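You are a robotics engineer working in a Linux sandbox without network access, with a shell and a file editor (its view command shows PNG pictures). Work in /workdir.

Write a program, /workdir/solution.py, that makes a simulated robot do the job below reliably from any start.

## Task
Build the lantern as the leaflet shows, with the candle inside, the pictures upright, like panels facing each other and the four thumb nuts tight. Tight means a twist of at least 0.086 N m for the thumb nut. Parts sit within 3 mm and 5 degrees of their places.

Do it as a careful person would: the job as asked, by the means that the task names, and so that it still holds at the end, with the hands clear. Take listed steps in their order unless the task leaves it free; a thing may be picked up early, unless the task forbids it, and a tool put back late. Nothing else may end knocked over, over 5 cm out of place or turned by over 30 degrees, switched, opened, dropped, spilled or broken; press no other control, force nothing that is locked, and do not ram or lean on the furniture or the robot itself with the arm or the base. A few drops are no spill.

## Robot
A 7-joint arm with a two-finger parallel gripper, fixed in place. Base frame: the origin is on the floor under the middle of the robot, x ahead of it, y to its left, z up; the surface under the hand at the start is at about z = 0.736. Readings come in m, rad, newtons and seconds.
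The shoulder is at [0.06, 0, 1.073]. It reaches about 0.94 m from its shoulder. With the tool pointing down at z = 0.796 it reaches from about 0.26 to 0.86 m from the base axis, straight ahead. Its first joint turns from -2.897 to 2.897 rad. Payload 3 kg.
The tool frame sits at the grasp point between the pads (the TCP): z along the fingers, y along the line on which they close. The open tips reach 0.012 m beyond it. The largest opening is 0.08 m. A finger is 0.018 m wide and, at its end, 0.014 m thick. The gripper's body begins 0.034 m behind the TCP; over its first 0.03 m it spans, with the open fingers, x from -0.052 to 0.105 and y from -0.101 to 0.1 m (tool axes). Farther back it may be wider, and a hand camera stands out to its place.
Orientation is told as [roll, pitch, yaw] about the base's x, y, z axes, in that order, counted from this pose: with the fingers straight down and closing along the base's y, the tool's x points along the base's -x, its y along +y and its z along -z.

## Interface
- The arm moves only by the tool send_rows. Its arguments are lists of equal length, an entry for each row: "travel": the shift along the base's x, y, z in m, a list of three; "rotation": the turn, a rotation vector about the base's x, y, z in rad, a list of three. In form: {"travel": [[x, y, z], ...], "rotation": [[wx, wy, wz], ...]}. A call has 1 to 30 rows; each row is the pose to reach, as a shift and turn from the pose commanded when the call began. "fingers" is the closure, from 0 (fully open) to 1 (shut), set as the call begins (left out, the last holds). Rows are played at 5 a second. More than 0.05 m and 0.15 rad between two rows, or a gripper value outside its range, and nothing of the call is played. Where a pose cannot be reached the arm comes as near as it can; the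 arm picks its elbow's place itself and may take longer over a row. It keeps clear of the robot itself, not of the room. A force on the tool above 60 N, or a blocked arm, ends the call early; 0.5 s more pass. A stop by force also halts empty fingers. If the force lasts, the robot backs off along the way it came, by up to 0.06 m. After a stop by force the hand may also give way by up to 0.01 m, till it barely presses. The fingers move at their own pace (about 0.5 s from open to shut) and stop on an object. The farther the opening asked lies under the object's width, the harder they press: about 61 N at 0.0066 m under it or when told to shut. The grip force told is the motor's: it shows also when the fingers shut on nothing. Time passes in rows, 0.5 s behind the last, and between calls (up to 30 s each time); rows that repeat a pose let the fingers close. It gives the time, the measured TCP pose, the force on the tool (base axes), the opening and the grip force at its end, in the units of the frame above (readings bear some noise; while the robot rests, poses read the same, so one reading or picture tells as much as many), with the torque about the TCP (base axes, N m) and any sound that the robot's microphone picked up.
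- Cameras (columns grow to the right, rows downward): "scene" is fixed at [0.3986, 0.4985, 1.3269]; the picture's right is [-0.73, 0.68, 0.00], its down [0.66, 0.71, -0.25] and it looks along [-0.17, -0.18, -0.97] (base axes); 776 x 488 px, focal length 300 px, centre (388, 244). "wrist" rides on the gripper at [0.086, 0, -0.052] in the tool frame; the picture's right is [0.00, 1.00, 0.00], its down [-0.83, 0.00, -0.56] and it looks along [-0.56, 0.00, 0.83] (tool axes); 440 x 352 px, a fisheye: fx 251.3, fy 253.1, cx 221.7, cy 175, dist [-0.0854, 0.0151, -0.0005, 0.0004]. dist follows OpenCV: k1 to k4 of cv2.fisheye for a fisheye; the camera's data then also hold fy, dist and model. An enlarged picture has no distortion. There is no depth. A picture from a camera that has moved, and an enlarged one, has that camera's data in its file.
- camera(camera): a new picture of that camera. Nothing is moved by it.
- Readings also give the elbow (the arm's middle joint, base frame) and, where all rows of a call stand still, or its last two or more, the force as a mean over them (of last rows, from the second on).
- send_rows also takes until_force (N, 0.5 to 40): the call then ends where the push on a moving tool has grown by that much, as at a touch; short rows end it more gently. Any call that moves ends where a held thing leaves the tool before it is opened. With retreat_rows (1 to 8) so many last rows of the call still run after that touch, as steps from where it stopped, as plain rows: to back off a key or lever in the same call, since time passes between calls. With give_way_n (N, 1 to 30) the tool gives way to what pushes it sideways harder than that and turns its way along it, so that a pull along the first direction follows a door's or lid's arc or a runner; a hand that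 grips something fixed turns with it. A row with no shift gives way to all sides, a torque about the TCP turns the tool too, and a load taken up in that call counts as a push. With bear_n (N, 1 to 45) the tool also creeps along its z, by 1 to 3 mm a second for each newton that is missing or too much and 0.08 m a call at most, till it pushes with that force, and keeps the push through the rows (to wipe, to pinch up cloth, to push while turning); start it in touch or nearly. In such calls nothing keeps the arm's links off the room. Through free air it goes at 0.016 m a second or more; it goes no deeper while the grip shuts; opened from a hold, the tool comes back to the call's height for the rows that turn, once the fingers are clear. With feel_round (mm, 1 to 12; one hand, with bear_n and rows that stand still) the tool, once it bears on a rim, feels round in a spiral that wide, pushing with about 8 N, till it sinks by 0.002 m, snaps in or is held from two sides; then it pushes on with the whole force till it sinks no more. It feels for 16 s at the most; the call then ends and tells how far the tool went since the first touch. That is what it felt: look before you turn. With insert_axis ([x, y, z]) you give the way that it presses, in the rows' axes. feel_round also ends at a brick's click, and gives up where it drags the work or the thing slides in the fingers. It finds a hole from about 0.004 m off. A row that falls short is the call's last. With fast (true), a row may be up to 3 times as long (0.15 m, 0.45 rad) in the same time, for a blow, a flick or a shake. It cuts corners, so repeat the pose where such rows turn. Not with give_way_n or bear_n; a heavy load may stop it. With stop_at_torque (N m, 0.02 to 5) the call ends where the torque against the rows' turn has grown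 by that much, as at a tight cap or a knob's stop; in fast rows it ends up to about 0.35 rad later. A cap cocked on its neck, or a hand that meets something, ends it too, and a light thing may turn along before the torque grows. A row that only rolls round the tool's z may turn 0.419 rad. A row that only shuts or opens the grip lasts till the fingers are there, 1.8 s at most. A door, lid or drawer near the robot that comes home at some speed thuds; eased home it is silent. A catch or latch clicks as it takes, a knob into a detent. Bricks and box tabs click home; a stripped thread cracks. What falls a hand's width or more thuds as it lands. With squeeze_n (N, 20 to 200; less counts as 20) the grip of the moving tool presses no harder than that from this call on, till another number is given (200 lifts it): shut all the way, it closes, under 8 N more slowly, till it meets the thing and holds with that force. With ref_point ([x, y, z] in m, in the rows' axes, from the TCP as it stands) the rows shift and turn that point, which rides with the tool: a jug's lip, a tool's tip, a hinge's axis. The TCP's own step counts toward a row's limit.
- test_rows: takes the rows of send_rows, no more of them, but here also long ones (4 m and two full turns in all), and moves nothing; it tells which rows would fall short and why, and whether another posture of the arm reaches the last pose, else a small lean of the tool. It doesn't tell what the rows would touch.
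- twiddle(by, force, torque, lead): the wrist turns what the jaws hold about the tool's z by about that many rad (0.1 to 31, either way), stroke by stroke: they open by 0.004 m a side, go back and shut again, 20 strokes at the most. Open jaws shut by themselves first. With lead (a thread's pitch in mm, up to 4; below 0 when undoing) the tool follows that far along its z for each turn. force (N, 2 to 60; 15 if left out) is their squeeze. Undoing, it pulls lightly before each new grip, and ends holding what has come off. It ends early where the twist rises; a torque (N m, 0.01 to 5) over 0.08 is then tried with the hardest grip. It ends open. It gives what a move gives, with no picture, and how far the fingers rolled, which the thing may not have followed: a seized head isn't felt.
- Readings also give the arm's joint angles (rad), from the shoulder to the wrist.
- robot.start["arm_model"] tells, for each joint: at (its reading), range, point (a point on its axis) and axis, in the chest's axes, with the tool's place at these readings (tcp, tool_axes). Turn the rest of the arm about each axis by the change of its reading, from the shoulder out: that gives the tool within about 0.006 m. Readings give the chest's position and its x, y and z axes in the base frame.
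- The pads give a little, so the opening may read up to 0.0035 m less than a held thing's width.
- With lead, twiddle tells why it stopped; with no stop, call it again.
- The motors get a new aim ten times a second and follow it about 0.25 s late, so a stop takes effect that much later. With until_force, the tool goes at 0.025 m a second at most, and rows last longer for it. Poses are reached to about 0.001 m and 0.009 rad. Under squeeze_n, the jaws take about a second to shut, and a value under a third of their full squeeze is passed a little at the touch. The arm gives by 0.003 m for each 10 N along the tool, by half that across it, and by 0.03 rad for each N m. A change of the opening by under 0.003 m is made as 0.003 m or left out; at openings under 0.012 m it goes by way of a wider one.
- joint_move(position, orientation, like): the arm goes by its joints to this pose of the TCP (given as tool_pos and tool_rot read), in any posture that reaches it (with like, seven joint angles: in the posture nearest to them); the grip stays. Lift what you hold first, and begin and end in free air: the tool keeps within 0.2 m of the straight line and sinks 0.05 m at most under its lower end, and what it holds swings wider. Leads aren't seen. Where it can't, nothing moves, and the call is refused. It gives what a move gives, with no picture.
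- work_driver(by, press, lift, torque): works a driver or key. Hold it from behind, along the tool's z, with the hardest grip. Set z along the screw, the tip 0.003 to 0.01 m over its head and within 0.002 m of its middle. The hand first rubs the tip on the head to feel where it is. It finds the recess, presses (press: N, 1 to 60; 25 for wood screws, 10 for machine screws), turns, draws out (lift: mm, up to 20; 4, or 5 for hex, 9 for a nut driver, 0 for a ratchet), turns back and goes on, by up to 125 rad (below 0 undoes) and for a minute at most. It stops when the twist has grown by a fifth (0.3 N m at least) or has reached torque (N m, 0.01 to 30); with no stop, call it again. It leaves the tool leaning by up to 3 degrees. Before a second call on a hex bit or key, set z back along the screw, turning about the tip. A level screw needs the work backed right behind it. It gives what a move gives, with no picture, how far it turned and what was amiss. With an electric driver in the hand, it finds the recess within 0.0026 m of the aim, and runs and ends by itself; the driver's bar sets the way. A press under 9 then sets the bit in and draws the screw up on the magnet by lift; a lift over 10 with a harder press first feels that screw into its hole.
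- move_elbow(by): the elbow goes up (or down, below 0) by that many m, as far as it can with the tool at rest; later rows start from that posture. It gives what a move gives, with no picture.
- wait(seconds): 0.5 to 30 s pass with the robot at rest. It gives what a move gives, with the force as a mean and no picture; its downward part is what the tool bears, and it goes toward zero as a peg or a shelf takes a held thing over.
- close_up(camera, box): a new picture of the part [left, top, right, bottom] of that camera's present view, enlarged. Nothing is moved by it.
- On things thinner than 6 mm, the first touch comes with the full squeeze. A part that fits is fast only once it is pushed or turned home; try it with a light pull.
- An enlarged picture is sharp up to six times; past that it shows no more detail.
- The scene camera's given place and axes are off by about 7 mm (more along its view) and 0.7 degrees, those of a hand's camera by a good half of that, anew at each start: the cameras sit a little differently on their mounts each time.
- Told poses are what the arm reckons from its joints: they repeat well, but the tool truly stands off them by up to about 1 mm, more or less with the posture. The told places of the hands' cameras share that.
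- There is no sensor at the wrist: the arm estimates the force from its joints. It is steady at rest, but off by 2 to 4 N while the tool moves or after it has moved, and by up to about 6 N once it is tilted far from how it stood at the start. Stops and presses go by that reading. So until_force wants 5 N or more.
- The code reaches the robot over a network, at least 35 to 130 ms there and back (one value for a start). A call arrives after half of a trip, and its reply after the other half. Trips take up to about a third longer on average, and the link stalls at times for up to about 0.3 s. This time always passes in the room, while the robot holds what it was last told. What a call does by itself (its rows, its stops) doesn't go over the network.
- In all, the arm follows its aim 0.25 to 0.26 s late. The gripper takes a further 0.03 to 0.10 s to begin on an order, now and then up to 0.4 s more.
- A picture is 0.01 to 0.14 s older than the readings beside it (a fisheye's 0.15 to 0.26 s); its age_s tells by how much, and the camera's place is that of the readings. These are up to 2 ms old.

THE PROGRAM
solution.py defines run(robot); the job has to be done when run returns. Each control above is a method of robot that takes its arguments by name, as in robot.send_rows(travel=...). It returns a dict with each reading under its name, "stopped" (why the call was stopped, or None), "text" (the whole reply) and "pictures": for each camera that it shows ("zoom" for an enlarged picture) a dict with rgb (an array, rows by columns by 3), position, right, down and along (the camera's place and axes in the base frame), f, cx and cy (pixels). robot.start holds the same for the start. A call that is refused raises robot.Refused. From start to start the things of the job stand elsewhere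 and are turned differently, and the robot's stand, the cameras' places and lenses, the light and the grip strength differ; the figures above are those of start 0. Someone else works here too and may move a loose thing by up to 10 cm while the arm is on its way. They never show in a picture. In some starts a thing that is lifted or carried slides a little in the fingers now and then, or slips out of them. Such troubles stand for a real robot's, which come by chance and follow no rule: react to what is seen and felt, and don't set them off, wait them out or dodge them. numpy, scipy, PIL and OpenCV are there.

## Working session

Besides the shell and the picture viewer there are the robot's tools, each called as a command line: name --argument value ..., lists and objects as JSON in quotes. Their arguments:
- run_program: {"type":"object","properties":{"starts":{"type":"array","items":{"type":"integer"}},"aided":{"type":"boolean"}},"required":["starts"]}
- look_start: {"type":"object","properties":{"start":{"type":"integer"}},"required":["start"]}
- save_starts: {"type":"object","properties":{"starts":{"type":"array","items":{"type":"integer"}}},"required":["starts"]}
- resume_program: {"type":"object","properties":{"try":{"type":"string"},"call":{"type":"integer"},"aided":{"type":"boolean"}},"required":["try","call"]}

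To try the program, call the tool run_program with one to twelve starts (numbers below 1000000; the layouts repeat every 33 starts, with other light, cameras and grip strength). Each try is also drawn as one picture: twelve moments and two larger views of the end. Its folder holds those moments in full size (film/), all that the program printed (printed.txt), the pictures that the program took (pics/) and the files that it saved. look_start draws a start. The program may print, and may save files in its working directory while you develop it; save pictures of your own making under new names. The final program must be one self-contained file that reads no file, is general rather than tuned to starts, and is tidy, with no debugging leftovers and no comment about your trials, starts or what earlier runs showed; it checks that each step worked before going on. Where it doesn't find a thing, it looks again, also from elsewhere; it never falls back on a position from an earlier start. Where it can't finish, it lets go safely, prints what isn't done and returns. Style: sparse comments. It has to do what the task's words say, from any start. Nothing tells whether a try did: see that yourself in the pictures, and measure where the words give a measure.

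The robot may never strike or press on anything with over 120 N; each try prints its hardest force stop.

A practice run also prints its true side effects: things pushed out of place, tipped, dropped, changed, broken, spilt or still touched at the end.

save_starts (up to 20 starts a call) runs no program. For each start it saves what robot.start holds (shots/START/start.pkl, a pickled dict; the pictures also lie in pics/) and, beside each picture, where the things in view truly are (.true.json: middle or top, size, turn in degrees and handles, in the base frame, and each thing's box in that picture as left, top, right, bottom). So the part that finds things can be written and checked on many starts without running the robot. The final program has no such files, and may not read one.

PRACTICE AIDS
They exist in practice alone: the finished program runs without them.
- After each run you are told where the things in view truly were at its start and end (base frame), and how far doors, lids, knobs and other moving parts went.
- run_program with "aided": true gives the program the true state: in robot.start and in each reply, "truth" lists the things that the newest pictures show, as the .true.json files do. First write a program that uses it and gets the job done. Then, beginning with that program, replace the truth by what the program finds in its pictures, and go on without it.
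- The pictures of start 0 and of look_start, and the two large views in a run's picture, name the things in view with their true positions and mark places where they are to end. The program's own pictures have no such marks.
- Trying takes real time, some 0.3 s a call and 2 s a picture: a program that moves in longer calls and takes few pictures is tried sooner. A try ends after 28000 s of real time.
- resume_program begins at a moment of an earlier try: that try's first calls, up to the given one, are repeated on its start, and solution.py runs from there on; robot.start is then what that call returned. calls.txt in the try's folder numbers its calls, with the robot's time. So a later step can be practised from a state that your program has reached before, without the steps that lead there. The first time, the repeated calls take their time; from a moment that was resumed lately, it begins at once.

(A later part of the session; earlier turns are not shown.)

```bash
cd /workdir && cat src/45_scene.py src/40_room.py
```

```text
# ---------------------------------------------------------------- what stands where

SURE, LIKELY, STILL_THERE, FAINT = 0.55, 0.46, 0.38, 0.31
EYE_HEIGHT = 0.43


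class Thing:
    def __init__(self, name, shape, pose, host=None):
        self.name, self.shape, self.pose, self.host = name, shape, pose, host

    @property
    def standing(self):
        return self.pose.tilt < 0.3

    @property
    def stray(self):
        """A small part that may be moved about until its turn comes."""
        return not self.host and (self.shape in (NUT, CANDLE) or self.shape is POST and not self.standing)

    @property
    def middle(self):
        return self.pose.out(self.shape.middle)

    @property
    def corners(self):
        return self.pose.out(self.shape.corners)


def on_its_side(shape, tilt=QUARTER):
    pose = Pose(-shape.middle).turned([tilt, 0, 0], np.zeros(3))
    return pose.raised(-pose.out(shape.corners)[:, 2].min())


RESTS = {RACK: [(Pose(), 2 * np.pi)],
         BASE: [(Pose(), QUARTER)],
         ROOF: [(Pose(), QUARTER)],
         LANTERN: [(Pose(), QUARTER)],
         NUT: [(on_its_side(NUT), 2 * np.pi), (Pose(), 0.01), (on_its_side(NUT, ON_CONE), 2 * np.pi)],
         CANDLE: [(Pose(), 0.01), (on_its_side(CANDLE), 2 * np.pi)],
         POST: [(on_its_side(POST), np.pi), (Pose(), QUARTER)],
         PANEL: [(on_its_side(PANEL), np.pi)]}


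def sliding(shape, pose, distance, dz=0.0):
    """The freedoms of a thing that rests on a level surface."""
    standing = pose.tilt < 0.3
    hinges = pose.R.T[:{POST: 2, PANEL: 1}.get(shape, 0) * standing]
    spin = min(0.3, distance / norm((pose.out(shape.corners) - pose.out(shape.middle))[:, :2]).max())
    if standing and shape in (NUT, CANDLE):
        spin = 0
    return np.vstack([freedoms(distance, distance, dz, rz=spin), turning(hinges, 0.03)])


def red_spots(view, z, grey, ratio):
    """Areas and places of the patches in a picture where red outweighs the other colours by that ratio."""
    red, green, blue = np.moveaxis((view.smooth + 3) / grey, -1, 0)
    mask = np.uint8((red > ratio * np.maximum(green, blue)) & (red > 0.35))
    mask = cv2.morphologyEx(mask, cv2.MORPH_CLOSE, np.ones((15, 15)))
    _, _, stats, middles = cv2.connectedComponentsWithStats(mask)
    spots = view.on_level(middles[1:], z)
    areas = stats[1:, cv2.CC_STAT_AREA] * (view.eye.into(spots)[:, 2] / view.f) ** 2
    return [(area, spot) for area, spot in zip(areas, spots) if area > 0.0005 and norm(spot - SHOULDER) < 1]


def colour_at(points, views, others=()):
    colours = [view.colours(points[in_sight(view, points, others)]) for view in views]
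    return np.median(np.vstack(colours + [np.ones(3)]), 0)


def finger_colour(view):
    """The fingers are grey, so they show the colour cast."""
    points = grid([0.0105], view.opening / 2 + np.array([0.018, 0.021]), [-0.02, -0.016, -0.012])
    return np.median(view.in_hand().colours(np.vstack([points, points * [1, -1, 1]])), 0) + 1


def camera_over(place, yaw, pitch):
    tool = tool_pose([0, 0, 0], yaw, heading(yaw + QUARTER) * pitch)
    tool = tool.shifted(place - tool.out(MOUNT.p))
    outward, distance = heading(bearing(tool.p - SHOULDER)), norm((tool.p - SHOULDER)[:2])
    return within_reach(tool.shifted(outward * (0.02 + max(0, 0.38 - distance)))).shifted(-0.02 * outward)


def camera_facing(point, place, pitch):
    middle = middle_yaw(place)
    return camera_over(place, middle + np.clip(wrap(bearing(point - place) - middle), -2.5, 2.5), pitch)


class Scene:
    VIEWPOINTS = [(-0.21, -0.16, 0.1), (-0.19, 0.13, 0.1), (0.05, 0.2, 0.1),
                  (0.22, 0.11, 0.1), (0.19, -0.16, 0.1), (0, -0.06, 0.3)]
    TILES = [(45, 25, 235, 215), (208, 25, 398, 215), (125, 140, 319, 325)]

    def __init__(self, arm):
        self.arm, self.z, self.things, self.site = arm, 0.736, [], None
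        rack, views = self.find_rack()
        self.middle, self.facing = rack.out([0.11, -0.1, 0]), rack.yaw
        self.chart = Chart(self.middle, 0.48)
        self.views = views = views + self.survey(self.middle)
        arm.open_to(0.016)
        arm.glide(arm.aim)
        arm.correction, points = calibrate(views, arm.look(arm.tool.out([0.009, 0, 0.002]), 0.028))
        for view in views:
            view.eye = view.told @ arm.correction
        for _ in range(2):
            guesses = hunt(FULL_RACK, Pose(), 2 * np.pi, views, self.chart, self.z, 3)
            rack = best_of(fit(FULL_RACK, guess, views, sliding(RACK, guess, 0.006, 0.012), step=0.002, tries=2)
                           for guess in guesses)[0]
            self.z = rack.p[2]
        self.rack = self.add("rack", RACK, rack)
        self.posts = [self.add("post", POST, rack @ place, self.rack) for place in RACK_POSTS]
        self.panels = [self.add("panel", PANEL, rack @ place, self.rack) for place in RACK_PANELS]
        for part in self.posts + self.panels:
            part.pose = self.match(part, part.pose, 0.003)[0]
        face = grid([-0.03, 0.03], [0], [0.09, 0.1, 0.11])
        self.panels.sort(key=lambda p: np.divide(*colour_at(p.pose.out(face), views, self.shapes(p))[1::-1]))
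        self.base, self.roof, self.candle = self.add("base", BASE), self.add("roof", ROOF), self.add("candle", CANDLE)
        self.nuts = [self.add("nut", NUT) for _ in RODS]
        for group in [self.base], [self.roof], [self.candle], self.nuts:
            self.find(group, self.middle)
            self.z = self.base.pose.p[2]
        self.inland, clutter = table_and_clutter(self.chart, views, self.z + 0.006, self.shapes())
        self.fixed = leaflet_heights(self.chart, points, rack)
        self.fixed[large_parts(clutter & (self.fixed == 0), 0.0015)] = CLUTTER_HEIGHT

    def add(self, name, shape, pose=None, host=None):
        self.things.append(Thing(name, shape, pose, host))
        return self.things[-1]

    def move(self, thing, pose):
        for other in self.things:
            if other.host is thing:
                other.pose = pose @ thing.pose.inv() @ other.pose
        thing.pose = pose

    def close_lantern(self):
        """With its roof on, the lantern counts as one thing."""
        self.things = [thing for thing in self.things if thing.host is not self.base]
        self.base.name, self.base.shape = "lantern", LANTERN

    def beside_base(self):
        return [t for t in self.things if t is not self.rack and np.abs(self.base.pose.into(t.middle)[:2]).max() > 0.07]

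    def shapes(self, *without):
        return [(thing.shape, thing.pose) for thing in self.things if thing.pose and thing not in without]

    def room(self, *without):
        carried = [thing for thing in self.things if thing.host and thing.host in without]
        return Room(self.chart, self.z, self.fixed, self.shapes(*without, *carried))

    def later_room(self, thing):
        """The room as it will be when this thing's turn comes."""
        site = self.site or self.base.pose
        shapes = self.shapes(thing, self.base) + [(BASE, site)]
        if thing.shape is NUT:
            shapes = [(other.shape, other.pose) for other in self.nuts + [self.rack] if other is not thing]
            shapes += [(LANTERN, site)] + [(NUT, site @ Pose(rod + UP * ROOF_TOP)) for rod in RODS]
        return Room(self.chart, self.z, self.fixed, shapes)

    def free_spots(self, thing):
        """Open places on the table, each with a cost."""
        steps, radius = np.arange(-0.3, 0.31, 0.01), norm(thing.shape.corners[:, :2]).max() + 0.02
        places = grid(self.middle[0] + steps, self.middle[1] + steps, [self.z])
        gap = self.chart.read(np.minimum(self.room(thing).gaps, self.later_room(thing).gaps), places)
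        inland = self.chart.read(self.inland, places)
        cost = 0.02 / np.clip(gap, 0.01, 0.07) + 0.04 / np.clip(inland, 0.01, 0.12) + norm(places - thing.middle)
        cost += 8 * np.maximum(0, norm((places - SHOULDER)[:, :2]) - 0.74)
        cost += 4 * np.maximum(0, 0.2 - norm(places - (self.site or self.base.pose).p))
        cost[np.minimum(gap, inland) < radius] = 99
        spots, least = [], cost.min()
        while len(spots) < 70 and cost.min() < 99:
            spots.append((places[cost.argmin()], cost.min() - least))
            cost[norm(places - spots[-1][0]) < 0.021] = 99
        return spots

    def stands(self, thing):
        """Places where a thing can be stood; a lying nut needs the height of the fitted roof for that."""
        if thing.shape is NUT and not thing.standing:
            eaves = self.base.pose.out(circle(0.053, ROOF_TOP, 4))
            return [(place, 0) for place in eaves if self.base.shape is LANTERN]
        corners = self.roof.pose.out(SQUARE * 0.044 + UP * ROOF_PLATE)
        return self.free_spots(thing) + [(place, 0.5) for place in corners if thing.shape is CANDLE]

    def find_rack(self):
        """Looks along the table for the red panels, then checks that they stand in the rack."""
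        arm, overviews = self.arm, []
        ahead = bearing(arm.tool.p - SHOULDER)
        arm.glide(arm.aim.at_height(self.z + 0.37))
        arm.untwist()
        for sweep, ratio in ([0, 0.7, -0.7], 2.2), ([-1.4, -0.35, 0.35, 1.4], 2), ([], 1.6):
            for yaw in np.clip(ahead + np.array(sweep), -1.9, 1.9):
                place = SHOULDER + 0.44 * heading(yaw) + 0.02 * UP
                halfway = arm.aim.turned(UP * (yaw - bearing(arm.aim.p - SHOULDER)) / 2, SHOULDER)
                arm.glide(halfway, tool_pose(place, yaw, -0.2 * heading(yaw + QUARTER)))
                overviews.append(arm.shoot([70, 40, 374, 250]))
            self.grey = np.median([finger_colour(view) for view in overviews], 0)
            spots = [spot for view in overviews for spot in red_spots(view, self.z + 0.08, self.grey, ratio)]
            for _, spot in sorted(spots, key=lambda s: -s[0])[:4]:
                views = []
                for yaw in bearing(spot - SHOULDER) + np.array([-0.7, 0.7]):
                    arm.glide(camera_over(spot + 0.36 * UP - 0.17 * heading(yaw), yaw, 0.3))
                    views.append(arm.look(spot, 0.22))
                fits = [fit(FULL_RACK, guess, [view], freedoms(0.008, 0.008, 0.015, rz=0.05), step=0.003, tries=2)
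                        for view in views
                        for guess in hunt(FULL_RACK, Pose(), 2 * np.pi, [view], Chart(spot, 0.28), self.z, 12)]
                pose, share = best_of(fits)
                if share > 0.55:
                    return pose, views
        raise Trouble("the rack was not found")

    def survey(self, middle):
        views, around = [], upright(middle, self.facing).at_height(self.z)
        self.arm.glide(self.arm.aim.at_height(self.z + 0.36))
        for x, y, pitch in self.VIEWPOINTS:
            self.arm.glide(camera_facing(middle, around.out([x, y, EYE_HEIGHT]), pitch))
            views += [self.arm.shoot(tile) for tile in self.TILES]
            self.arm.raise_elbow()
        return views

    def match(self, thing, guess, distance, tries=2, views=None):
        """Fits a thing, with all that it carries, to these views or else to the last survey."""
        others = [(t.shape, guess @ thing.pose.inv() @ t.pose if t.host is thing else t.pose)
                  for t in self.things if t.pose and t is not thing]
        free = sliding(thing.shape, guess, distance, 0.003 * (thing.shape is BASE or bool(views)))
        return fit(thing.shape, guess, views or self.views, free, others, thing.shape.middle, step=0.0018, tries=tries)

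    def match_any_turn(self, thing, guess, views=None):
        if thing.shape is NUT and guess.tilt > 0.3:
            turned = [guess.turned(UP * yaw, guess.out(UP * NUT_RADIUS)) for yaw in np.arange(10) * np.pi / 5]
            return best_of(self.match(thing, pose, 0.005, 1, views) for pose in turned)
        if thing.shape in (BASE, LANTERN, RACK) and thing.pose:
            guess = guess.turned(UP * np.rint(wrap(thing.pose.yaw - guess.yaw) / QUARTER) * QUARTER)
        return self.match(thing, guess, 0.005, 2, views)

    def inspect(self, thing, guess):
        """Fits a doubtful find to enlarged pictures from three sides."""
        middle, views = guess.out(thing.shape.middle), []
        for place in middle * [1, 1, 0] + circle(0.12, self.z + EYE_HEIGHT, 3):
            self.arm.glide(camera_facing(middle, place, 0.3))
            views.append(self.arm.look(guess.out(thing.shape.corners), 0.02))
        return self.match_any_turn(thing, guess, views)

    def looks_like_nut(self, thing, guess):
        spot = guess.out(UP * (NUT_RADIUS if guess.tilt > 0.3 else 0.019))
        colour = colour_at(spot + circle(0.004, 0, 8), self.views, [(self.base.shape, self.base.pose)])
        red, green, blue = colour / self.grey
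        return green > 1.55 * blue and 0.45 < green / red < 1.05 and self.match(thing, guess, 0.004, 1)[1] > FAINT

    def sightings(self, thing, resting, period, z):
        """Fitted poses of things like this one in the last survey."""
        shape, found = thing.shape, []
        for guess in hunt(shape, resting, period, self.views, self.chart, z, 300 if shape is NUT else 6):
            middle = guess.out(shape.middle)
            again = any(share > 0.5 and norm(pose.out(shape.middle) - middle) < 0.014 for pose, share in found)
            known = again or self.taken(middle, thing)
            borne = z == self.z or self.taken([*middle[:2], z - 0.004], thing)
            if borne and not known and (shape is not NUT or self.looks_like_nut(thing, guess)):
                found.append(self.match_any_turn(thing, guess))
        return found

    def taken(self, point, thing):
        others = [t for t in self.things if t.pose and t is not thing and t.host is not thing]
        return any(t.shape.holds(t.pose.into(point), 0.001) for t in others)

    def candidates(self, things):
        """Poses that these like things may have, the likeliest first."""
        levels = [0, BOARD, PLATE, BOARD + SLOT] if things[0].shape in (NUT, CANDLE, POST) else [0]
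        if self.base.shape is LANTERN:
            levels = [ROOF_TOP if level == PLATE else level for level in levels]
        found = [self.match(thing, thing.pose, 0.006) for thing in things if thing.pose]
        for level, (resting, period) in itertools.product(levels, RESTS[things[0].shape]):
            found += self.sightings(things[0], resting, period, self.z + level)
            if sum(share > SURE for _, share in found) >= len(things):
                break
        return sorted(found, key=lambda f: -f[1])

    def find(self, things, near):
        """Locates like things, with new surveys from other places if need be."""
        missing, middle = list(things), things[0].shape.middle
        for place in [None, near + 0.05 * heading(self.facing), *(self.middle + circle(0.14, 0, 3))]:
            if place is not None:
                self.views = self.survey(place)
            for pose, share in self.candidates(missing)[:len(missing) + 3]:
                if missing and FAINT < share < SURE and not self.taken(pose.out(middle), missing[0]):
                    pose, share = self.inspect(missing[0], pose)
                if missing and share > LIKELY and not self.taken(pose.out(middle), missing[0]):
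                    missing[0].host = None
                    self.move(missing.pop(0), pose)
            if not missing:
                return
        raise Trouble(f"a {missing[0].name} was not found")

    def look_again(self):
        near = self.arm.tool.p
        self.views = self.survey(self.middle)
        for thing in self.things:
            if thing.host is not self.base:
                pose, share = self.match(thing, thing.pose, 0.006)
                if share > LIKELY:
                    self.move(thing, pose)
                else:
                    self.find([thing], near)


# ---------------------------------------------------------------- obstacles

CLUTTER_HEIGHT, LEAFLET_HEIGHT = 0.06, 0.275
MARGINS = np.array([0.002, 0.004, 0.008, 0.014, 0.022, 0.034])


def top_view(chart, views, z, known):
    """The median colour of each cell where no known thing hides it."""
    points, stack = chart.points(z), []
    for view in views:
        picture = view.smooth.copy()
        finger = FINGER.corners + [0, view.opening / 2, 0]
        solids = [view.tool.out(finger), view.tool.out(finger * [1, -1, 1])]
        for corners in solids + [pose.out(corners) for shape, pose in known for corners, _ in shape.solids]:
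            outline = cv2.convexHull(np.int32(np.clip(view.project(corners), -2000, 2000)))
            cv2.fillConvexPoly(picture, outline, [np.nan] * 3)
            cv2.polylines(picture, [outline], True, [np.nan] * 3, 9)
        stack.append(cv2.remap(picture, np.float32(chart.layer(view.project(points))), None, cv2.INTER_NEAREST,
                               borderValue=[np.nan] * 3))
    stack = np.sort(stack, 0)
    return np.take_along_axis(stack, np.isfinite(stack).sum(0)[None] // 2, 0)[0]


def large_parts(mask, area):
    _, label, stats, _ = cv2.connectedComponentsWithStats(np.uint8(mask), connectivity=4)
    return (stats[label, cv2.CC_STAT_AREA] * CELL ** 2 > area) & (label > 0)


def morph(mask, operation, radius):
    return cv2.morphologyEx(np.uint8(mask), operation, disc(radius)) > 0


def table_and_clutter(chart, views, z, known):
    """Each cell's distance from the table's edge, and a mask of the things that are not part of the kit."""
    colour = np.log(top_view(chart, views, z, known) + 8)
    tone = np.dstack([colour[..., 0] - colour[..., 1], colour[..., 2] - colour[..., 1], colour.mean(2) / 3])
    slope = norm(np.dstack(np.gradient(cv2.GaussianBlur(tone, (3, 3), 0.7), axis=(0, 1))))
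    under = morph(sum(chart.patch(pose.out(shape.corners)) for shape, pose in known), cv2.MORPH_DILATE, 0.012)
    plain = large_parts(morph((slope < 0.022) | under, cv2.MORPH_OPEN, 0.004), 0.006)
    wood = np.nanmedian(tone[plain & morph(under, cv2.MORPH_DILATE, 0.03)], 0)
    wooden = large_parts(morph((norm((tone - wood)[..., :2]) < 0.1) | under, cv2.MORPH_OPEN, 0.004), 0.02) & ~under
    hull = cv2.approxPolyDP(cv2.convexHull(np.float32(chart.points(z)[wooden.ravel(), :2])), 0.003, True)[:, 0]
    sides = [(a, (b - a) @ [[0, 1], [-1, 0]]) for a, b in zip(hull, np.roll(hull, -1, 0))]
    start, inward = max(sides, key=lambda side: norm(side[1]) * (side[0] @ side[1] > 0))
    inland = chart.layer((chart.points(z)[:, :2] - start) @ unit(inward))
    return inland, morph(morph((inland > 0.02) & ~plain, cv2.MORPH_OPEN, 0.008), cv2.MORPH_CLOSE, 0.014)


def leaflet_heights(chart, points, rack):
    """The leaflet is the sloping plane through most of the points behind the rack."""
    local = rack.into(points)
    points, best = points[(local[:, 2] > 0.01) & (norm(local[:, :2]) > 0.1) & (local[:, 1] > 0)], []
    for a, b, c in points[np.random.default_rng(0).integers(max(len(points), 1), size=(300 * (len(points) > 0), 3))]:
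        normal = unit(np.cross(b - a, c - a))
        if 0.1 < abs(normal[2]) < 0.8:
            best = max(best, points[np.abs((points - a) @ normal) < 0.002], key=len)
    if len(best) < 40:
        raise Trouble("the leaflet was not found")
    slope = np.linalg.lstsq(best * [1, 1, 0] + UP, best[:, 2] - rack.p[2], rcond=None)[0]
    return np.float32(chart.layer(np.clip(chart.points(1) @ slope + 0.004, 0, LEAFLET_HEIGHT)))


def box_points(low, high, spacing):
    points = grid(*[np.linspace(a, b, int((b - a) / spacing) + 2) for a, b in zip(low, high)])
    return points[np.any(np.isclose(points, low) | np.isclose(points, high), 1)]


FINGER_POINTS = np.vstack([box_points([-0.009, 0, -0.004], [0.009, 0.014, 0.012], 0.005),
                           box_points([-0.0105, 0.004, -0.014], [0.0105, 0.021, -0.004], 0.006),
                           box_points([-0.0105, 0.008, -0.034], [0.0105, 0.027, -0.014], 0.007)])
HAND_POINTS = np.vstack([box_points([-0.021, -0.102, -0.055], [0.021, 0.102, -0.034], 0.008),
                         box_points([-0.032, -0.104, -0.125], [0.032, 0.104, -0.055], 0.009),
                         box_points([0.071, -0.014, -0.093], [0.106, 0.014, -0.055], 0.008),
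                         box_points([0.032, -0.006, -0.093], [0.071, 0.006, -0.06], 0.008),
                         box_points([-0.052, -0.017, -0.088], [-0.032, 0.017, -0.053], 0.008),
                         box_points([-0.03, -0.09, -0.17], [0.03, 0.09, -0.125], 0.015),
                         *[circle(0.045, z, 30) for z in np.arange(-0.115, -0.18, -0.012)],
                         *[circle(0.06, z, 20) for z in np.arange(-0.18, -0.3, -0.02)]])
FOREARM_POINTS = np.vstack(
    [circle(0.062 if y < 0.08 else 0.052, y)[:, [0, 2, 1]] for y in np.linspace(-0.06, 0.148, 15)]
    + [circle(0.06, x)[:, ::-1] for x in np.arange(-0.05, -0.33, -0.015)]
    + [circle(0.048, x)[:, ::-1] + [0, 0.1 + 0.3 * x, 0] for x in np.arange(-0.03, -0.24, -0.015)])
FIRST_FINGER_POINT = len(FOREARM_POINTS) + len(HAND_POINTS)


def robot_points(tool, opening):
    finger = FINGER_POINTS + [0, opening / 2, 0]
    hand = np.vstack([HAND_POINTS, finger, finger * [1, -1, 1]])
    return np.vstack([posture(tool)[0].out(FOREARM_POINTS), tool.out(hand)])


class Room:
    """A height map of the table with all that stands on it, grown by each of the margins."""

    def __init__(self, chart, z, fixed, things):
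        self.chart, self.z, self.heights = chart, z, fixed.copy()
        for corners in [pose.out(corners) for shape, pose in things for corners, _ in shape.solids]:
            self.heights = np.maximum(self.heights, chart.patch(corners) * np.float32(corners[:, 2].max() - z))
        tops = np.where(self.heights > 0, self.heights, np.float32(-1))
        self.layers = np.array([cv2.dilate(tops, disc(m)) + np.float32(z + 0.7 * m) for m in MARGINS])

    @property
    def gaps(self):
        return cv2.distanceTransform(np.uint8(self.heights == 0), cv2.DIST_L2, 5) * CELL

    def clearance(self, tool, opening, load=np.zeros((0, 3))):
        points = np.vstack([robot_points(tool, opening), tool.out(load)])
        low = points[points[:, 2] < self.z + LEAFLET_HEIGHT + 0.02]
        clear = np.all(np.maximum(self.chart.read(self.layers, low), self.z - 0.001) < low[:, 2], 1)
        return min(MARGINS[clear].max(initial=0), points[:FIRST_FINGER_POINT, 2].min() - self.z)

    def brushing(self, tool, opening):
        """The share of the fingers that may touch something; all of them if the rest of the robot would."""
        points = robot_points(tool, opening)
        inside = np.maximum(self.chart.read(self.layers[0], points), self.z) > points[:, 2]
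        return 1 if inside[:FIRST_FINGER_POINT].any() else inside[FIRST_FINGER_POINT:].mean()
```

```bash
cd /workdir && cat src/50_hand.py src/55_site.py; cat dev/hooks.py dev/e0.py
```

```text
# ---------------------------------------------------------------- picking and placing

TURNS = np.arange(24) * np.pi / 12
SLANTS = np.arange(-4, 5) * 0.19
GRIP_HEIGHT = {POST: POST_LENGTH - 0.008, PANEL: PANEL_HEIGHT - 0.009, ROOF: 0.036, CANDLE: 0.039, NUT: 0.0145,
               BASE: 0.148, LANTERN: POST_TOP + 0.036}
SIDE_GRIP = {POST: POST_LENGTH - 0.02, CANDLE: 0.03, NUT: 0.013}
WIDTH = {POST: 0.02, PANEL: 0.003, ROOF: 0.023, CANDLE: 0.038, NUT: 0.017, BASE: 0.006, LANTERN: 0.023}
SLACK, AWKWARD = 0.014, 1.4
TCP = np.zeros((1, 3))


def span(shape, grip):
    """How far the jaws must be apart to go round a thing."""
    return 2 * np.abs(grip.into(shape.corners)[:, 1]).max() if shape is NUT else WIDTH[shape]


def grip_at(point, yaw, tilt):
    return tool_pose(point, yaw, heading(yaw + QUARTER) * tilt)


def top_grips(shape, most_tilt):
    """Tool poses in the frame of a standing thing, each with a cost."""
    yaws = {POST: TURNS[::6], PANEL: TURNS[::12], ROOF: TURNS[::6], LANTERN: TURNS[::6]}.get(shape, TURNS)
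    tilts = np.arange(-most_tilt, most_tilt + 0.01, 0.1)
    return [(grip_at(UP * GRIP_HEIGHT[shape], yaw, tilt), 2 * abs(tilt)) for yaw in yaws for tilt in tilts]


def side_grips(shape, slants, skews=(0,)):
    """Grips of a lying thing; with a positive slant and no skew the hand comes from over its top end."""
    grips, lying = [], on_its_side(shape)
    for side, slant, skew in grid([1, -1], slants, skews):
        along = SIDE_GRIP[shape] + 0.007 * np.sin(slant) * (skew == 0)
        tool = grip_at(lying.out(UP * along), bearing(side * lying.axis) + skew, side * slant)
        lowest = 0.012 * np.cos(slant) + 0.009 * abs(np.sin(slant)) + 0.002
        cost = 0.3 * (skew != 0) + 0.5 * abs(np.sin(2 * skew))
        grips.append((lying.inv() @ tool.at_height(max(tool.p[2], lowest)), cost))
    return grips


def any_grips(thing):
    if thing.standing:
        return top_grips(thing.shape, 0.6)
    return side_grips(thing.shape, SLANTS, TURNS[:12] if thing.shape is NUT else [0])


def rod_grips(rods):
    return [(tool_pose(rod + UP * GRIP_HEIGHT[BASE], bearing(rod) + side, heading(bearing(rod) + QUARTER) * lean),
             abs(lean - 0.05)) for rod in rods for side in (QUARTER, -QUARTER) for lean in (0.05, 0.1, 0.15)]


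def strain(room, tool, opening, rise=0.04, daring=0.0):
    """How awkward a tool pose is; infinite if the arm cannot take it and go up from there."""
    cost = effort(tool)
    if cost == np.inf:
        return cost
    clearance = room.clearance(tool, opening)
    brushing = room.brushing(tool, opening) if daring and clearance == 0 else 1
    if clearance < MARGINS[0] and brushing > daring:
        return np.inf
    tightness = 0.004 / clearance if clearance else 5 + 30 * brushing
    return tightness + max(cost, effort(tool.raised(rise))) + 0.3 * (np.pi - tool.tilt) ** 2


def least_strain(room, shape, pose, grips):
    return min(cost + strain(room, pose @ grip, span(shape, grip) + SLACK) for grip, cost in grips)


def handier_end(room, post):
    """Either end of a lying post can count as its top."""
    ends = post.pose, post.pose.turned(UP * np.pi, post.middle)
    return min(ends, key=lambda pose: least_strain(room, POST, pose, any_grips(post)))


def hemmed_in(room, thing):
    covered = room.chart.read(room.layers[2], thing.corners).max() > thing.pose.p[2] + 0.02
    return covered or least_strain(room, thing.shape, thing.pose, any_grips(thing)) > AWKWARD


class Hand:
    def __init__(self, arm, scene):
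        self.arm, self.scene = arm, scene
        self.held, self.grip, self.origin = None, None, None
        self.doubts, self.dice = 0, np.random.default_rng(0)

    def travel(self, goal):
        """Goes up, across and down to the goal, no higher than it must."""
        arm, start = self.arm, self.arm.aim
        if norm((goal.p - start.p)[:2]) < 0.006 and norm(turn_of(goal.R @ start.R.T)) < 0.05:
            return arm.glide(goal)
        room, routes = self.scene.room(self.held), []
        load = self.grip.out(np.vstack([self.held.shape.points, self.held.shape.corners])) if self.held else TCP
        straight, aside = between(start, goal, 0.01), unit(np.cross(UP, goal.p - start.p))
        for offset in (0, 0.04, -0.04, 0.08, -0.08) if self.held is self.scene.base else (0,):
            via = straight[len(straight) // 2].shifted(offset * aside)
            path = between(start, via, 0.02) + between(via, goal, 0.02)
            z, ceiling = max(start.p[2], goal.p[2], room.z + 0.05), room.z + 0.36
            while z < ceiling and any(room.clearance(pose.at_height(z), arm.opening, load) < 0.014 for pose in path):
                z += 0.01
            stops = [start, via, goal] if offset else [start, goal]
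            routes.append((z + 0.1 * abs(offset), [pose.at_height(z) for pose in stops]))
        arm.glide(*min(routes, key=lambda route: route[0])[1], goal)
        arm.raise_elbow()

    def plan(self, thing, grips, goals, rise=0.04, then=()):
        """The best grip of a thing and the best of its goals, where one of the later grips should work."""
        room, opening = self.scene.room(thing), WIDTH[thing.shape] + SLACK
        if thing is self.held:
            picks = [(0, self.grip.inv())]
        else:
            daring = 0.1 * max(0, self.doubts - 1)
            picks = [(strain(room, thing.pose @ grip, span(thing.shape, grip) + SLACK, daring=daring)
                      + cost + self.doubts * self.dice.random() / 4, grip) for grip, cost in grips]
        later = self.scene.later_room(thing) if then else None
        outlook = cache(lambda goal: min(5, least_strain(later, thing.shape, goal, then)) if then else 0)
        goals, least, best = sorted(goals, key=lambda g: g[1]), np.inf, None
        for pick, grip in sorted(picks, key=lambda p: p[0])[:24]:
            for goal, cost in goals:
                if pick + cost + 0.15 >= least:
                    break
                total = pick + cost + strain(room, goal @ grip, opening - 0.004, rise)
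                if total < least and total + outlook(goal) < least:
                    least, best = total + outlook(goal), (grip, goal)
        return best

    def take(self, thing, grip):
        arm, shape = self.arm, thing.shape
        arm.open_to(span(shape, grip) + SLACK)
        over, views = (thing.pose @ grip).raised(0.04), []
        sideways = min((over.raised(0.01).turned(UP * yaw) for yaw in (1.2, -1.2)), key=effort)
        for tool in [sideways] * (shape is PANEL) + [over]:
            self.travel(tool)
            views.append(arm.look(thing.corners))
        free = sliding(shape, thing.pose, 0.006)
        pose, share = fit(shape, thing.pose, views, free, self.scene.shapes(thing), shape.middle)
        if share < STILL_THERE:
            raise Trouble(f"the {thing.name} is not where it was")
        self.scene.move(thing, pose)
        arm.align((pose @ grip).raised(0.032))
        if arm.lower((pose @ grip).p[2]) > 0.002:
            raise Trouble(f"the hand met something at the {thing.name}")
        arm.shut(40 if shape is CANDLE else 200)
        if not WIDTH[shape] - 0.002 < arm.opening < span(shape, grip) + 0.004:
            raise Trouble(f"the fingers missed the {thing.name}")
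        self.held, self.origin, thing.host, tool = thing, pose, None, arm.locate()
        if not thing.standing and arm.opening < WIDTH[shape] + 0.002:
            pose = pose.turned(UP * wrap(bearing(tool.R[:, 1]) + QUARTER - bearing(pose.axis), np.pi), tool.p)
        self.grip = tool.inv() @ pose

    def sense_grip(self):
        """Measures how the held thing sits, allowing for a slide in the fingers."""
        arm, shape = self.arm, self.held.shape
        views, pivot = [arm.look((arm.tool @ self.grip).out(shape.corners), 0.012).in_hand()], self.grip.into(TCP[0])
        rocking = np.array([0.015, 0.004 if shape is PANEL else 0.03, 0.03]) * (shape not in (NUT, CANDLE))
        play = 0.0007 if shape is PANEL else 0.002
        grip, share = fit(shape, self.grip, views, freedoms(play, 0.001, play, *rocking), pivot=pivot, step=0.0008)
        wide = freedoms(0.008 * (shape is not PANEL), 0.001, 0.012, 0.2 * (shape is BASE), 0.25)
        if shape is NUT:
            wide = np.vstack([freedoms(0.004, 0.002, 0.005), turning(grip.R.T[:2], 0.5)])
        slid = fit(shape, grip, views, wide, pivot=pivot, tries=8)[0]
        narrow = freedoms(play / 2, 0.001, play / 2, *rocking)
        slid, slid_share = fit(shape, slid, views, narrow, pivot=pivot, step=0.0008)
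        if max(share, slid_share) < STILL_THERE:
            raise Trouble(f"the {self.held.name} slipped")
        self.grip = slid if slid_share > share + 0.06 else grip
        self.scene.move(self.held, arm.tool @ self.grip)

    def lift(self, height):
        self.arm.glide(self.arm.aim.raised(height), step=0.015)

    def let_go(self):
        self.arm.open_to(self.arm.opening + SLACK - 0.004)
        self.held = None

    def slide_in(self, goal, gates):
        """Lowers the held part to its goal, past each height where it can catch, and tells how far it stays short."""
        arm, tool = self.arm, goal @ self.grip.inv()
        arm.align(tool.raised(gates[0] + 0.005), self.grip.p, 0.0005)
        for height, limit in [(gate - 0.0022, 0.001) for gate in gates] + [(-0.0005, 0.0028)]:
            radii = [0.0035, 0.0025, 0.0015]
            while arm.lower(tool.p[2] + height) > limit:
                if not radii:
                    return arm.tool.p[2] - tool.p[2]
                arm.wiggle(radii.pop())
        return 0

    def set_down(self, goal):
        arm, thing = self.arm, self.held
        self.travel((goal @ self.grip.inv()).raised(0.02))
        if arm.tool.out(MOUNT.p)[2] > goal.p[2] + 0.02:
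            with contextlib.suppress(Trouble):
                self.sense_grip()
        tool = goal @ self.grip.inv()
        arm.glide(tool.raised(0.01))
        arm.lower(tool.p[2] - 0.001, 15)
        self.let_go()
        self.scene.move(thing, goal)
        self.lift(0.04)

    def put_away(self):
        """Frees the hand: a panel goes back into the rack, anything else onto the table."""
        thing = self.held
        if thing.shape is PANEL:
            slot = upright(self.origin.out(UP * SLOT / 2), self.origin.yaw).raised(-SLOT / 2)
            self.travel((slot @ self.grip.inv()).raised(SLOT + 0.02))
            if self.slide_in(slot, [SLOT]) > SLOT / 2:
                raise Trouble("the panel does not go into the rack")
            self.let_go()
            thing.pose, thing.host = self.origin, self.scene.rack
            self.lift(0.04)
        else:
            self.set_down(thing.shape in SIDE_GRIP and self.plan_move([thing])[2] or self.origin)

    def plan_standing(self, thing):
        shape = thing.shape
        goals = [(upright(place, yaw), cost) for place, cost in self.scene.stands(thing) for yaw in TURNS]
        grips = any_grips(thing) if thing.standing else side_grips(shape, SLANTS[4:])
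        then = top_grips(shape, 0.1)[::4] if shape is CANDLE else top_grips(shape, 0)
        return self.plan(thing, grips, goals, then=then)

    def plan_lying(self, thing):
        if thing.standing and thing is not self.held:
            return None
        lying, spots = on_its_side(thing.shape), self.scene.free_spots(thing)
        goals = [(upright(place, yaw) @ lying, cost) for place, cost in spots for yaw in TURNS[::2]]
        return self.plan(thing, any_grips(thing), goals, then=side_grips(thing.shape, SLANTS[6:8]))

    def plan_move(self, things):
        for planner, thing in itertools.product([self.plan_standing, self.plan_lying], things):
            plan = planner(thing)
            if plan:
                return thing, *plan
        return None, None, None

    def move_one(self, things):
        """Stands one of these things in the open or else lays it there, and tells which."""
        thing, grip, goal = self.plan_move(things)
        if thing:
            self.take(thing, grip)
            self.lift(0.03)
            self.sense_grip()
            if norm(turn_of(self.grip.R @ grip.R)) > 0.08:
                goal = self.plan_move([thing])[2] or goal
            self.set_down(goal)
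        return thing

    def take_one(self, things, goals, rise):
        """Takes one of some like things in a grip that suits one of the goals, and tells which goal."""
        grips = top_grips(things[0].shape, 0 if things[0].shape is NUT else 0.4)
        for _ in range(5):
            for thing in things:
                plan = thing.standing and self.plan(thing, grips, [(goal, 0) for goal in goals], rise)
                if plan:
                    self.take(thing, plan[0])
                    return plan[1]
            if things[0].shape not in SIDE_GRIP or not self.move_one(things):
                break
        raise Trouble(f"there is no way to take a {things[0].name}")


# ---------------------------------------------------------------- where to build

EASY_REACH = 0.38, 0.75
RIM = BASE.points[BASE.points[:, 2] == 0][::2]


def ways_to(scene, thing):
    """Maps with a bit for each good grip of a thing, set where the base's plate and its rods leave that grip free."""
    chart, room = scene.chart, scene.room(*[other for other in scene.things if other is not scene.rack])
    grips = any_grips(thing) if thing.stray else top_grips(thing.shape, 0.2)
    options = [(thing.pose @ grip, span(thing.shape, grip) + SLACK, cost) for grip, cost in grips]
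    costs = np.array([cost + strain(room, tool, opening) for tool, opening, cost in options])
    good = np.flatnonzero(costs <= min(max(AWKWARD, costs.min() + 0.5), 9))
    free = np.ones((max(1, len(good)), 2, chart.size, chart.size), bool)
    for layers, i in zip(free, good):
        points = robot_points(*options[i][:2])
        for layer, height in zip(layers, (PLATE, ROD_TOP)):
            layer[tuple(chart.cells(points[points[:, 2] < scene.z + height + 0.007]).T[::-1])] = False
            layer &= morph(layer, cv2.MORPH_ERODE, 0.012)
    return np.packbits(free, 0).swapaxes(0, 1)


def choose_site(scene, may_park):
    """The best pose for the base, with its rods in easy reach and no part cut off, or None if it is there.

    Parking it out of easy reach for a while can free a part that lies behind it."""
    base, chart, steps = scene.base, scene.chart, np.arange(-32, 33) * 0.01
    moves = grid(steps, steps, np.arange(-8, 9) * 0.1)

    def placed(points):
        turned = (points[:, 0] + 1j * points[:, 1]) * np.exp(1j * (base.pose.yaw + moves[:, 2:]))
        return base.pose.p[:2] + moves[:, None, :2] + np.dstack([turned.real, turned.imag])

    bother = {thing: np.clip(least_strain(scene.room(thing), thing.shape, thing.pose, any_grips(thing)) - AWKWARD, 0, 8)
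              for thing in scene.beside_base() if thing.stray}
    gaps = scene.room(base, *[thing for thing in bother if bother[thing] < 0.3 and base.shape is BASE]).gaps
    moves = moves[(chart.read(np.minimum(gaps, scene.inland), base.pose.p[:2] + moves[:, :2]) > 0.06) | ~moves.any(1)]
    gap, inland = chart.read(np.array([gaps, scene.inland]), placed(RIM)).min(2)
    shift, reach = norm(moves[:, :2]) + 0.1 * np.abs(moves[:, 2]), norm(placed(RODS) - SHOULDER[:2])
    stretch = (np.abs(reach - np.clip(reach, *EASY_REACH)).max(1) / 0.027) ** 6
    if may_park and max(bother.values(), default=0) > 4:
        stretch = np.where((shift > 0) & (reach.min(1) < 0.79), np.minimum(stretch, 4), stretch)
    cramped = 0.015 / np.clip(gap, 1e-4, 0.05) + 0.008 / np.clip(inland + 0.005, 1e-4, 0.06)
    cost = stretch + shift + (shift > 0) * (0.6 + cramped)
    best = np.argsort(cost)[:10000]
    moves, cost = moves[best], cost[best]
    rim, rods = placed(RIM), placed(RODS)
    for thing in scene.beside_base():
        low, high = ways_to(scene, thing)
        by_base = by_lantern = np.bitwise_and.reduce(chart.read(high, rim), 2).any(0)
        if all(post.host is not base for post in scene.posts):
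            by_base = np.bitwise_and.reduce(np.dstack([chart.read(low, rim), chart.read(high, rods)]), 2).any(0)
        cost += ~by_lantern * 0.25 + ~by_base * bother[thing] if thing in bother else ~by_lantern * 8
    x, y, spin = moves[cost.argmin()]
    return upright(base.pose.p + [x, y, 0], base.pose.yaw + spin) if x or y or spin else None




import pickle as _pk, time as _tm, traceback as _tb, sys as _sys
np.set_printoptions(suppress=True,linewidth=200,precision=4)
TRUTH=[[]]; LOG=[]; FITS=[]; TAG=['']; _F=open('log.txt','w'); _T0=_tm.time(); NCALL=[0]; EXTRA={}
SHAPES=dict(BASE=BASE,POST=POST,ROOF=ROOF,CANDLE=CANDLE,NUT=NUT,PANEL=PANEL,RACK=RACK,FULL_RACK=FULL_RACK)
SHAPES.update({k:v for k,v in list(globals().items()) if isinstance(v,Shape)})
def log(*a): print('[%d %.0fs]'%(NCALL[0],_tm.time()-_T0),*a,file=_F,flush=True)
def mm(v): return np.round(np.array(v)*1e3,1).tolist()
def tru(T,n): return [x for x in T if n in x['name']]
_shoot=Arm.shoot
def _sh(self,box):
    v=_shoot(self,box); v.n=len(LOG)
    LOG.append(dict(jpg=cv2.imencode('.jpg',v.rgb,[cv2.IMWRITE_JPEG_QUALITY,97,cv2.IMWRITE_JPEG_SAMPLING_FACTOR,cv2.IMWRITE_JPEG_SAMPLING_FACTOR_444])[1],f=v.f,cx=v.centre[0]+.5,cy=v.centre[1]+.5,position=v.told.p,right=v.told.R[:,0],down=v.told.R[:,1],along=v.told.R[:,2],opening=v.opening,tag=TAG[0],call=NCALL[0],box=list(box)))
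    EXTRA['cal']=(self.correction.p,self.correction.R)
    return v
Arm.shoot=_sh
def _nm(s): return next((k for k,v in SHAPES.items() if v is s),None)
_fit=fit
def fit(shape,pose,views,free,others=(),pivot=(0,0,0),**k):
    r=_fit(shape,pose,views,free,others,pivot,**k); who=_sys._getframe(1).f_code.co_name
    if len(views)<8 and not who.startswith('<') and who!='find_rack':
        FITS.append(dict(shape=_nm(shape),start=(pose.p,pose.R),pose=(r[0].p,r[0].R),share=r[1],views=[v.n for v in views],hand=norm(views[0].tool.p)==0,who=who,free=free,pivot=pivot,k=k,others=[(_nm(s),p.p,p.R) for s,p in others]))
        log('  fit#%d'%(len(FITS)-1),who,_nm(shape),'%.2f'%r[1],mm(r[0].out(pivot)-pose.out(pivot)),mm(turn_of(r[0].R@pose.R.T)))
    return r
class _Spy:
    def __init__(s,r):
        s._r=r; s.start=dict(r.start)
        if 'wrist' not in s.start.get('pictures',{}): s.start['pictures']={'wrist':_pk.load(open('/workdir/shots/0/start.pkl','rb'))['pictures']['wrist']}
    def __getattr__(s,n):
        f=getattr(s._r,n)
        if n in('start','Refused'): return f
        def g(**k):
            NCALL[0]+=1; r=f(**k)
            if r.get('truth'): TRUTH[0]=r['truth']; EXTRA.setdefault('truths',[]).append((NCALL[0],r['truth']))
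            if 'tool_pos' in r:
                o={a:(round(b,3) if isinstance(b,float) else b) for a,b in k.items() if a not in('travel','rotation')}
                if (r['stopped'] and 'as much as was asked' not in r['stopped']) or n!='send_rows' or 'squeeze_n' in o or 'bear_n' in o: log('   ',n,o,'stop:',(r['stopped'] or '')[:(50 if 'until_force' in k else 250)],'F',r['contact_force'],'T',r['ft_torque'],'w',r['grip_width'],r['text'].split(']]')[-1][:400].replace('\n',' ') if not r['stopped'] and n!='twiddle' else '')
                for key in r:
                    if key not in('stopped','text','time','tool_pos','tool_rot','contact_force','mean force','ft_torque','grip_width','finger_force','joint angles','elbow','truth','pictures','chest position','chest axes','strokes') and not key.startswith(('joints allow','stopped')): log('    KEY',key,r[key])
                if abs(r['joint angles'][2])>1.0: log('    q',r['joint angles'])
                EXTRA.setdefault('texts',[]).append((NCALL[0],r['text']))
            return r
        return g
def _trace(cls,name,show=None):
    if not hasattr(cls,name): return
    f=getattr(cls,name)
    def g(self,*a,**k):
        if not show: log(name,*[x.name for x in a if isinstance(x,Thing)])
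        try: r=f(self,*a,**k)
        except Exception as e:
            if not hasattr(e,'seen'): log('TROUBLE',name,e if isinstance(e,Trouble) else 'BUG '+_tb.format_exc()); e.seen=1
            raise
        if show: show(self,r,*a,**k)
        return r
    setattr(cls,name,g)
for _c in (Builder,Hand,Scene):
    for _n,_v in list(vars(_c).items()):
        if callable(_v) and _n not in('shapes','room','add','travel','plan','sense_grip','measure_base','__init__','load','free_spots','move','match','taken','sightings','let_go','withdraw','take_one','gaps','plan_standing','plan_move','lift','occupant','measure_stud','insert','plan_lying','later_room','stands','shadows','look_at_base','steps','check','centre_on','follow_lantern','measure','loose','measure_grooves','target','slide_in','release','free_hand','move_one','survey','run_down','tighten','beside_base','match_any_turn','looks_like_nut','candidates','base_grips','start_thread','inspect'): _trace(_c,_n)
def _s(self,r,goal,point=(0,0,0),tolerance=1):
    if tolerance<.0007: log('    ALIGNED tool-axes',mm((self.tool.out(point)-goal.out(point))@goal.R),mm(turn_of(self.tool.R@goal.R.T)@goal.R)); self._g=(goal,point)
_trace(Arm,'align',_s)
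def _m(self,r,z,*g,**k): log('    LOWER short %.1f at %.1f'%(r*1e3,(self.tool.p[2]-z)*1e3),self.reply['contact_force'])
_trace(Arm,'lower',_m)
def _f(self,r,*g,**k):
    if hasattr(self,'_g'): goal,points=self._g; log('    WIGGLED',g,mm((self.tool.out(points)-goal.out(points))@goal.R))
_trace(Arm,'wiggle',_f)
def _sg(self,r,*a):
    t=self.held; T=tru(TRUTH[0],t.name)
    if not T: return
    x=min(T,key=lambda x:norm(t.middle-x['centre']))
    log('    GRIP',t.name,'mid',mm(self.grip.out(t.shape.middle)),'true-est',mm((x['centre']-t.middle)@self.arm.tool.R))
_trace(Hand,'sense_grip',_sg)
_trace(Builder,'centre_on',lambda s,r,*a: log('    GAP',mm(r)))
_trace(Scene,'sightings',lambda s,r,t,rest,per,z: log('    sight',t.name,'tilt %.1f dz %.3f'%(rest.tilt,z-s.z),[round(float(x[1]),2) for x in r]))
_trace(Scene,'inspect',lambda s,r,t,g: log('    inspect',t.name,mm(g.out(t.shape.middle)),'%.2f'%r[1],'err',mm(min([norm(r[0].out(t.shape.middle)-x['centre']) for x in tru(TRUTH[0],t.name)],default=0))))
def _mt(s,r,t,*a):
    if _sys._getframe(2).f_code.co_name in('look_again','__init__'): log('    match',t.name,'%.2f'%r[1],mm(r[0].out(t.shape.middle)-t.middle))
_trace(Scene,'match',_mt)
def _dump(sc):
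    d=dict(vars(sc)); d.pop('arm'); d.pop('views',0)
    class P(_pk.Pickler):
        def persistent_id(s,o): return _nm(o) if isinstance(o,Shape) else o.__name__ if any(o is c for c in (Thing,Pose,Chart)) else None
    with open('ck%d.pkl'%NCALL[0],'wb') as f: P(f).dump((d,sc.arm.correction,sc.arm.aim,{k:v for k,v in sc.arm.lens.items() if k!='rgb'}))
def restore(robot,run,call):
    class U(_pk.Unpickler):
        def persistent_load(s,n): return globals()[n]
    d,cal,aim,lens=U(open('/workdir/runs/%s/ck%d.pkl'%(run,call),'rb')).load()
    a=Arm(robot); a.correction,a.aim,a.lens=cal,aim,lens; sc=Scene.__new__(Scene); vars(sc).update(d); sc.arm=a; NCALL[0]=call
    return Builder(a,sc)
def _ck(cls,name):
    f=getattr(cls,name)
    def g(self,*a,**k):
        _dump(self.scene); r=f(self,*a,**k); _dump(self.scene); return r
    setattr(cls,name,g)
for _n in('install','screw_on','bring_base','retighten'): _ck(Builder,_n)
def _p(self,r,thing,*a,**k):
    log('  plan',thing.name,None if not r else 'tilt %.2f/%.2f clear %.3f/%.3f'%(np.pi-(thing.pose@r[0]).tilt,np.pi-(r[1]@r[0]).tilt,*[self.scene.room(thing).clearance(t@r[0],WIDTH[thing.shape]+.01) for t in(thing.pose,r[1])]))
_trace(Hand,'plan',_p)
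_si=Scene.__init__
def _init(self,arm):
    _si(self,arm); T=arm.robot.start.get('truth')
    log('scene z %.4f'%self.z,'nuts',len(self.nuts),'cal',mm(arm.correction.p),mm(turn_of(arm.correction.R)))
    EXTRA['scene']=dict(z=self.z,middle=self.middle,facing=self.facing,fixed=self.fixed,inland=np.float32(self.inland),things=[(t.name,_nm(t.shape),t.pose.p,t.pose.R) for t in self.things])
    if T: log('errors',[(t.name,round(float(1e3*min([norm(t.middle-x['centre']) for x in tru(T,t.name)],default=0)),1))[1] for t in self.things])
Scene.__init__=_init
_run=run
def main(robot): _run(robot)
def run(robot):
    try: main(_Spy(robot))
    except Exception as e: log(_tb.format_exc()); print('EXC',repr(e))
    finally: _pk.dump(dict(views=LOG,fits=FITS,truth=robot.start.get('truth'),**EXTRA),open('log.pkl','wb'))
```

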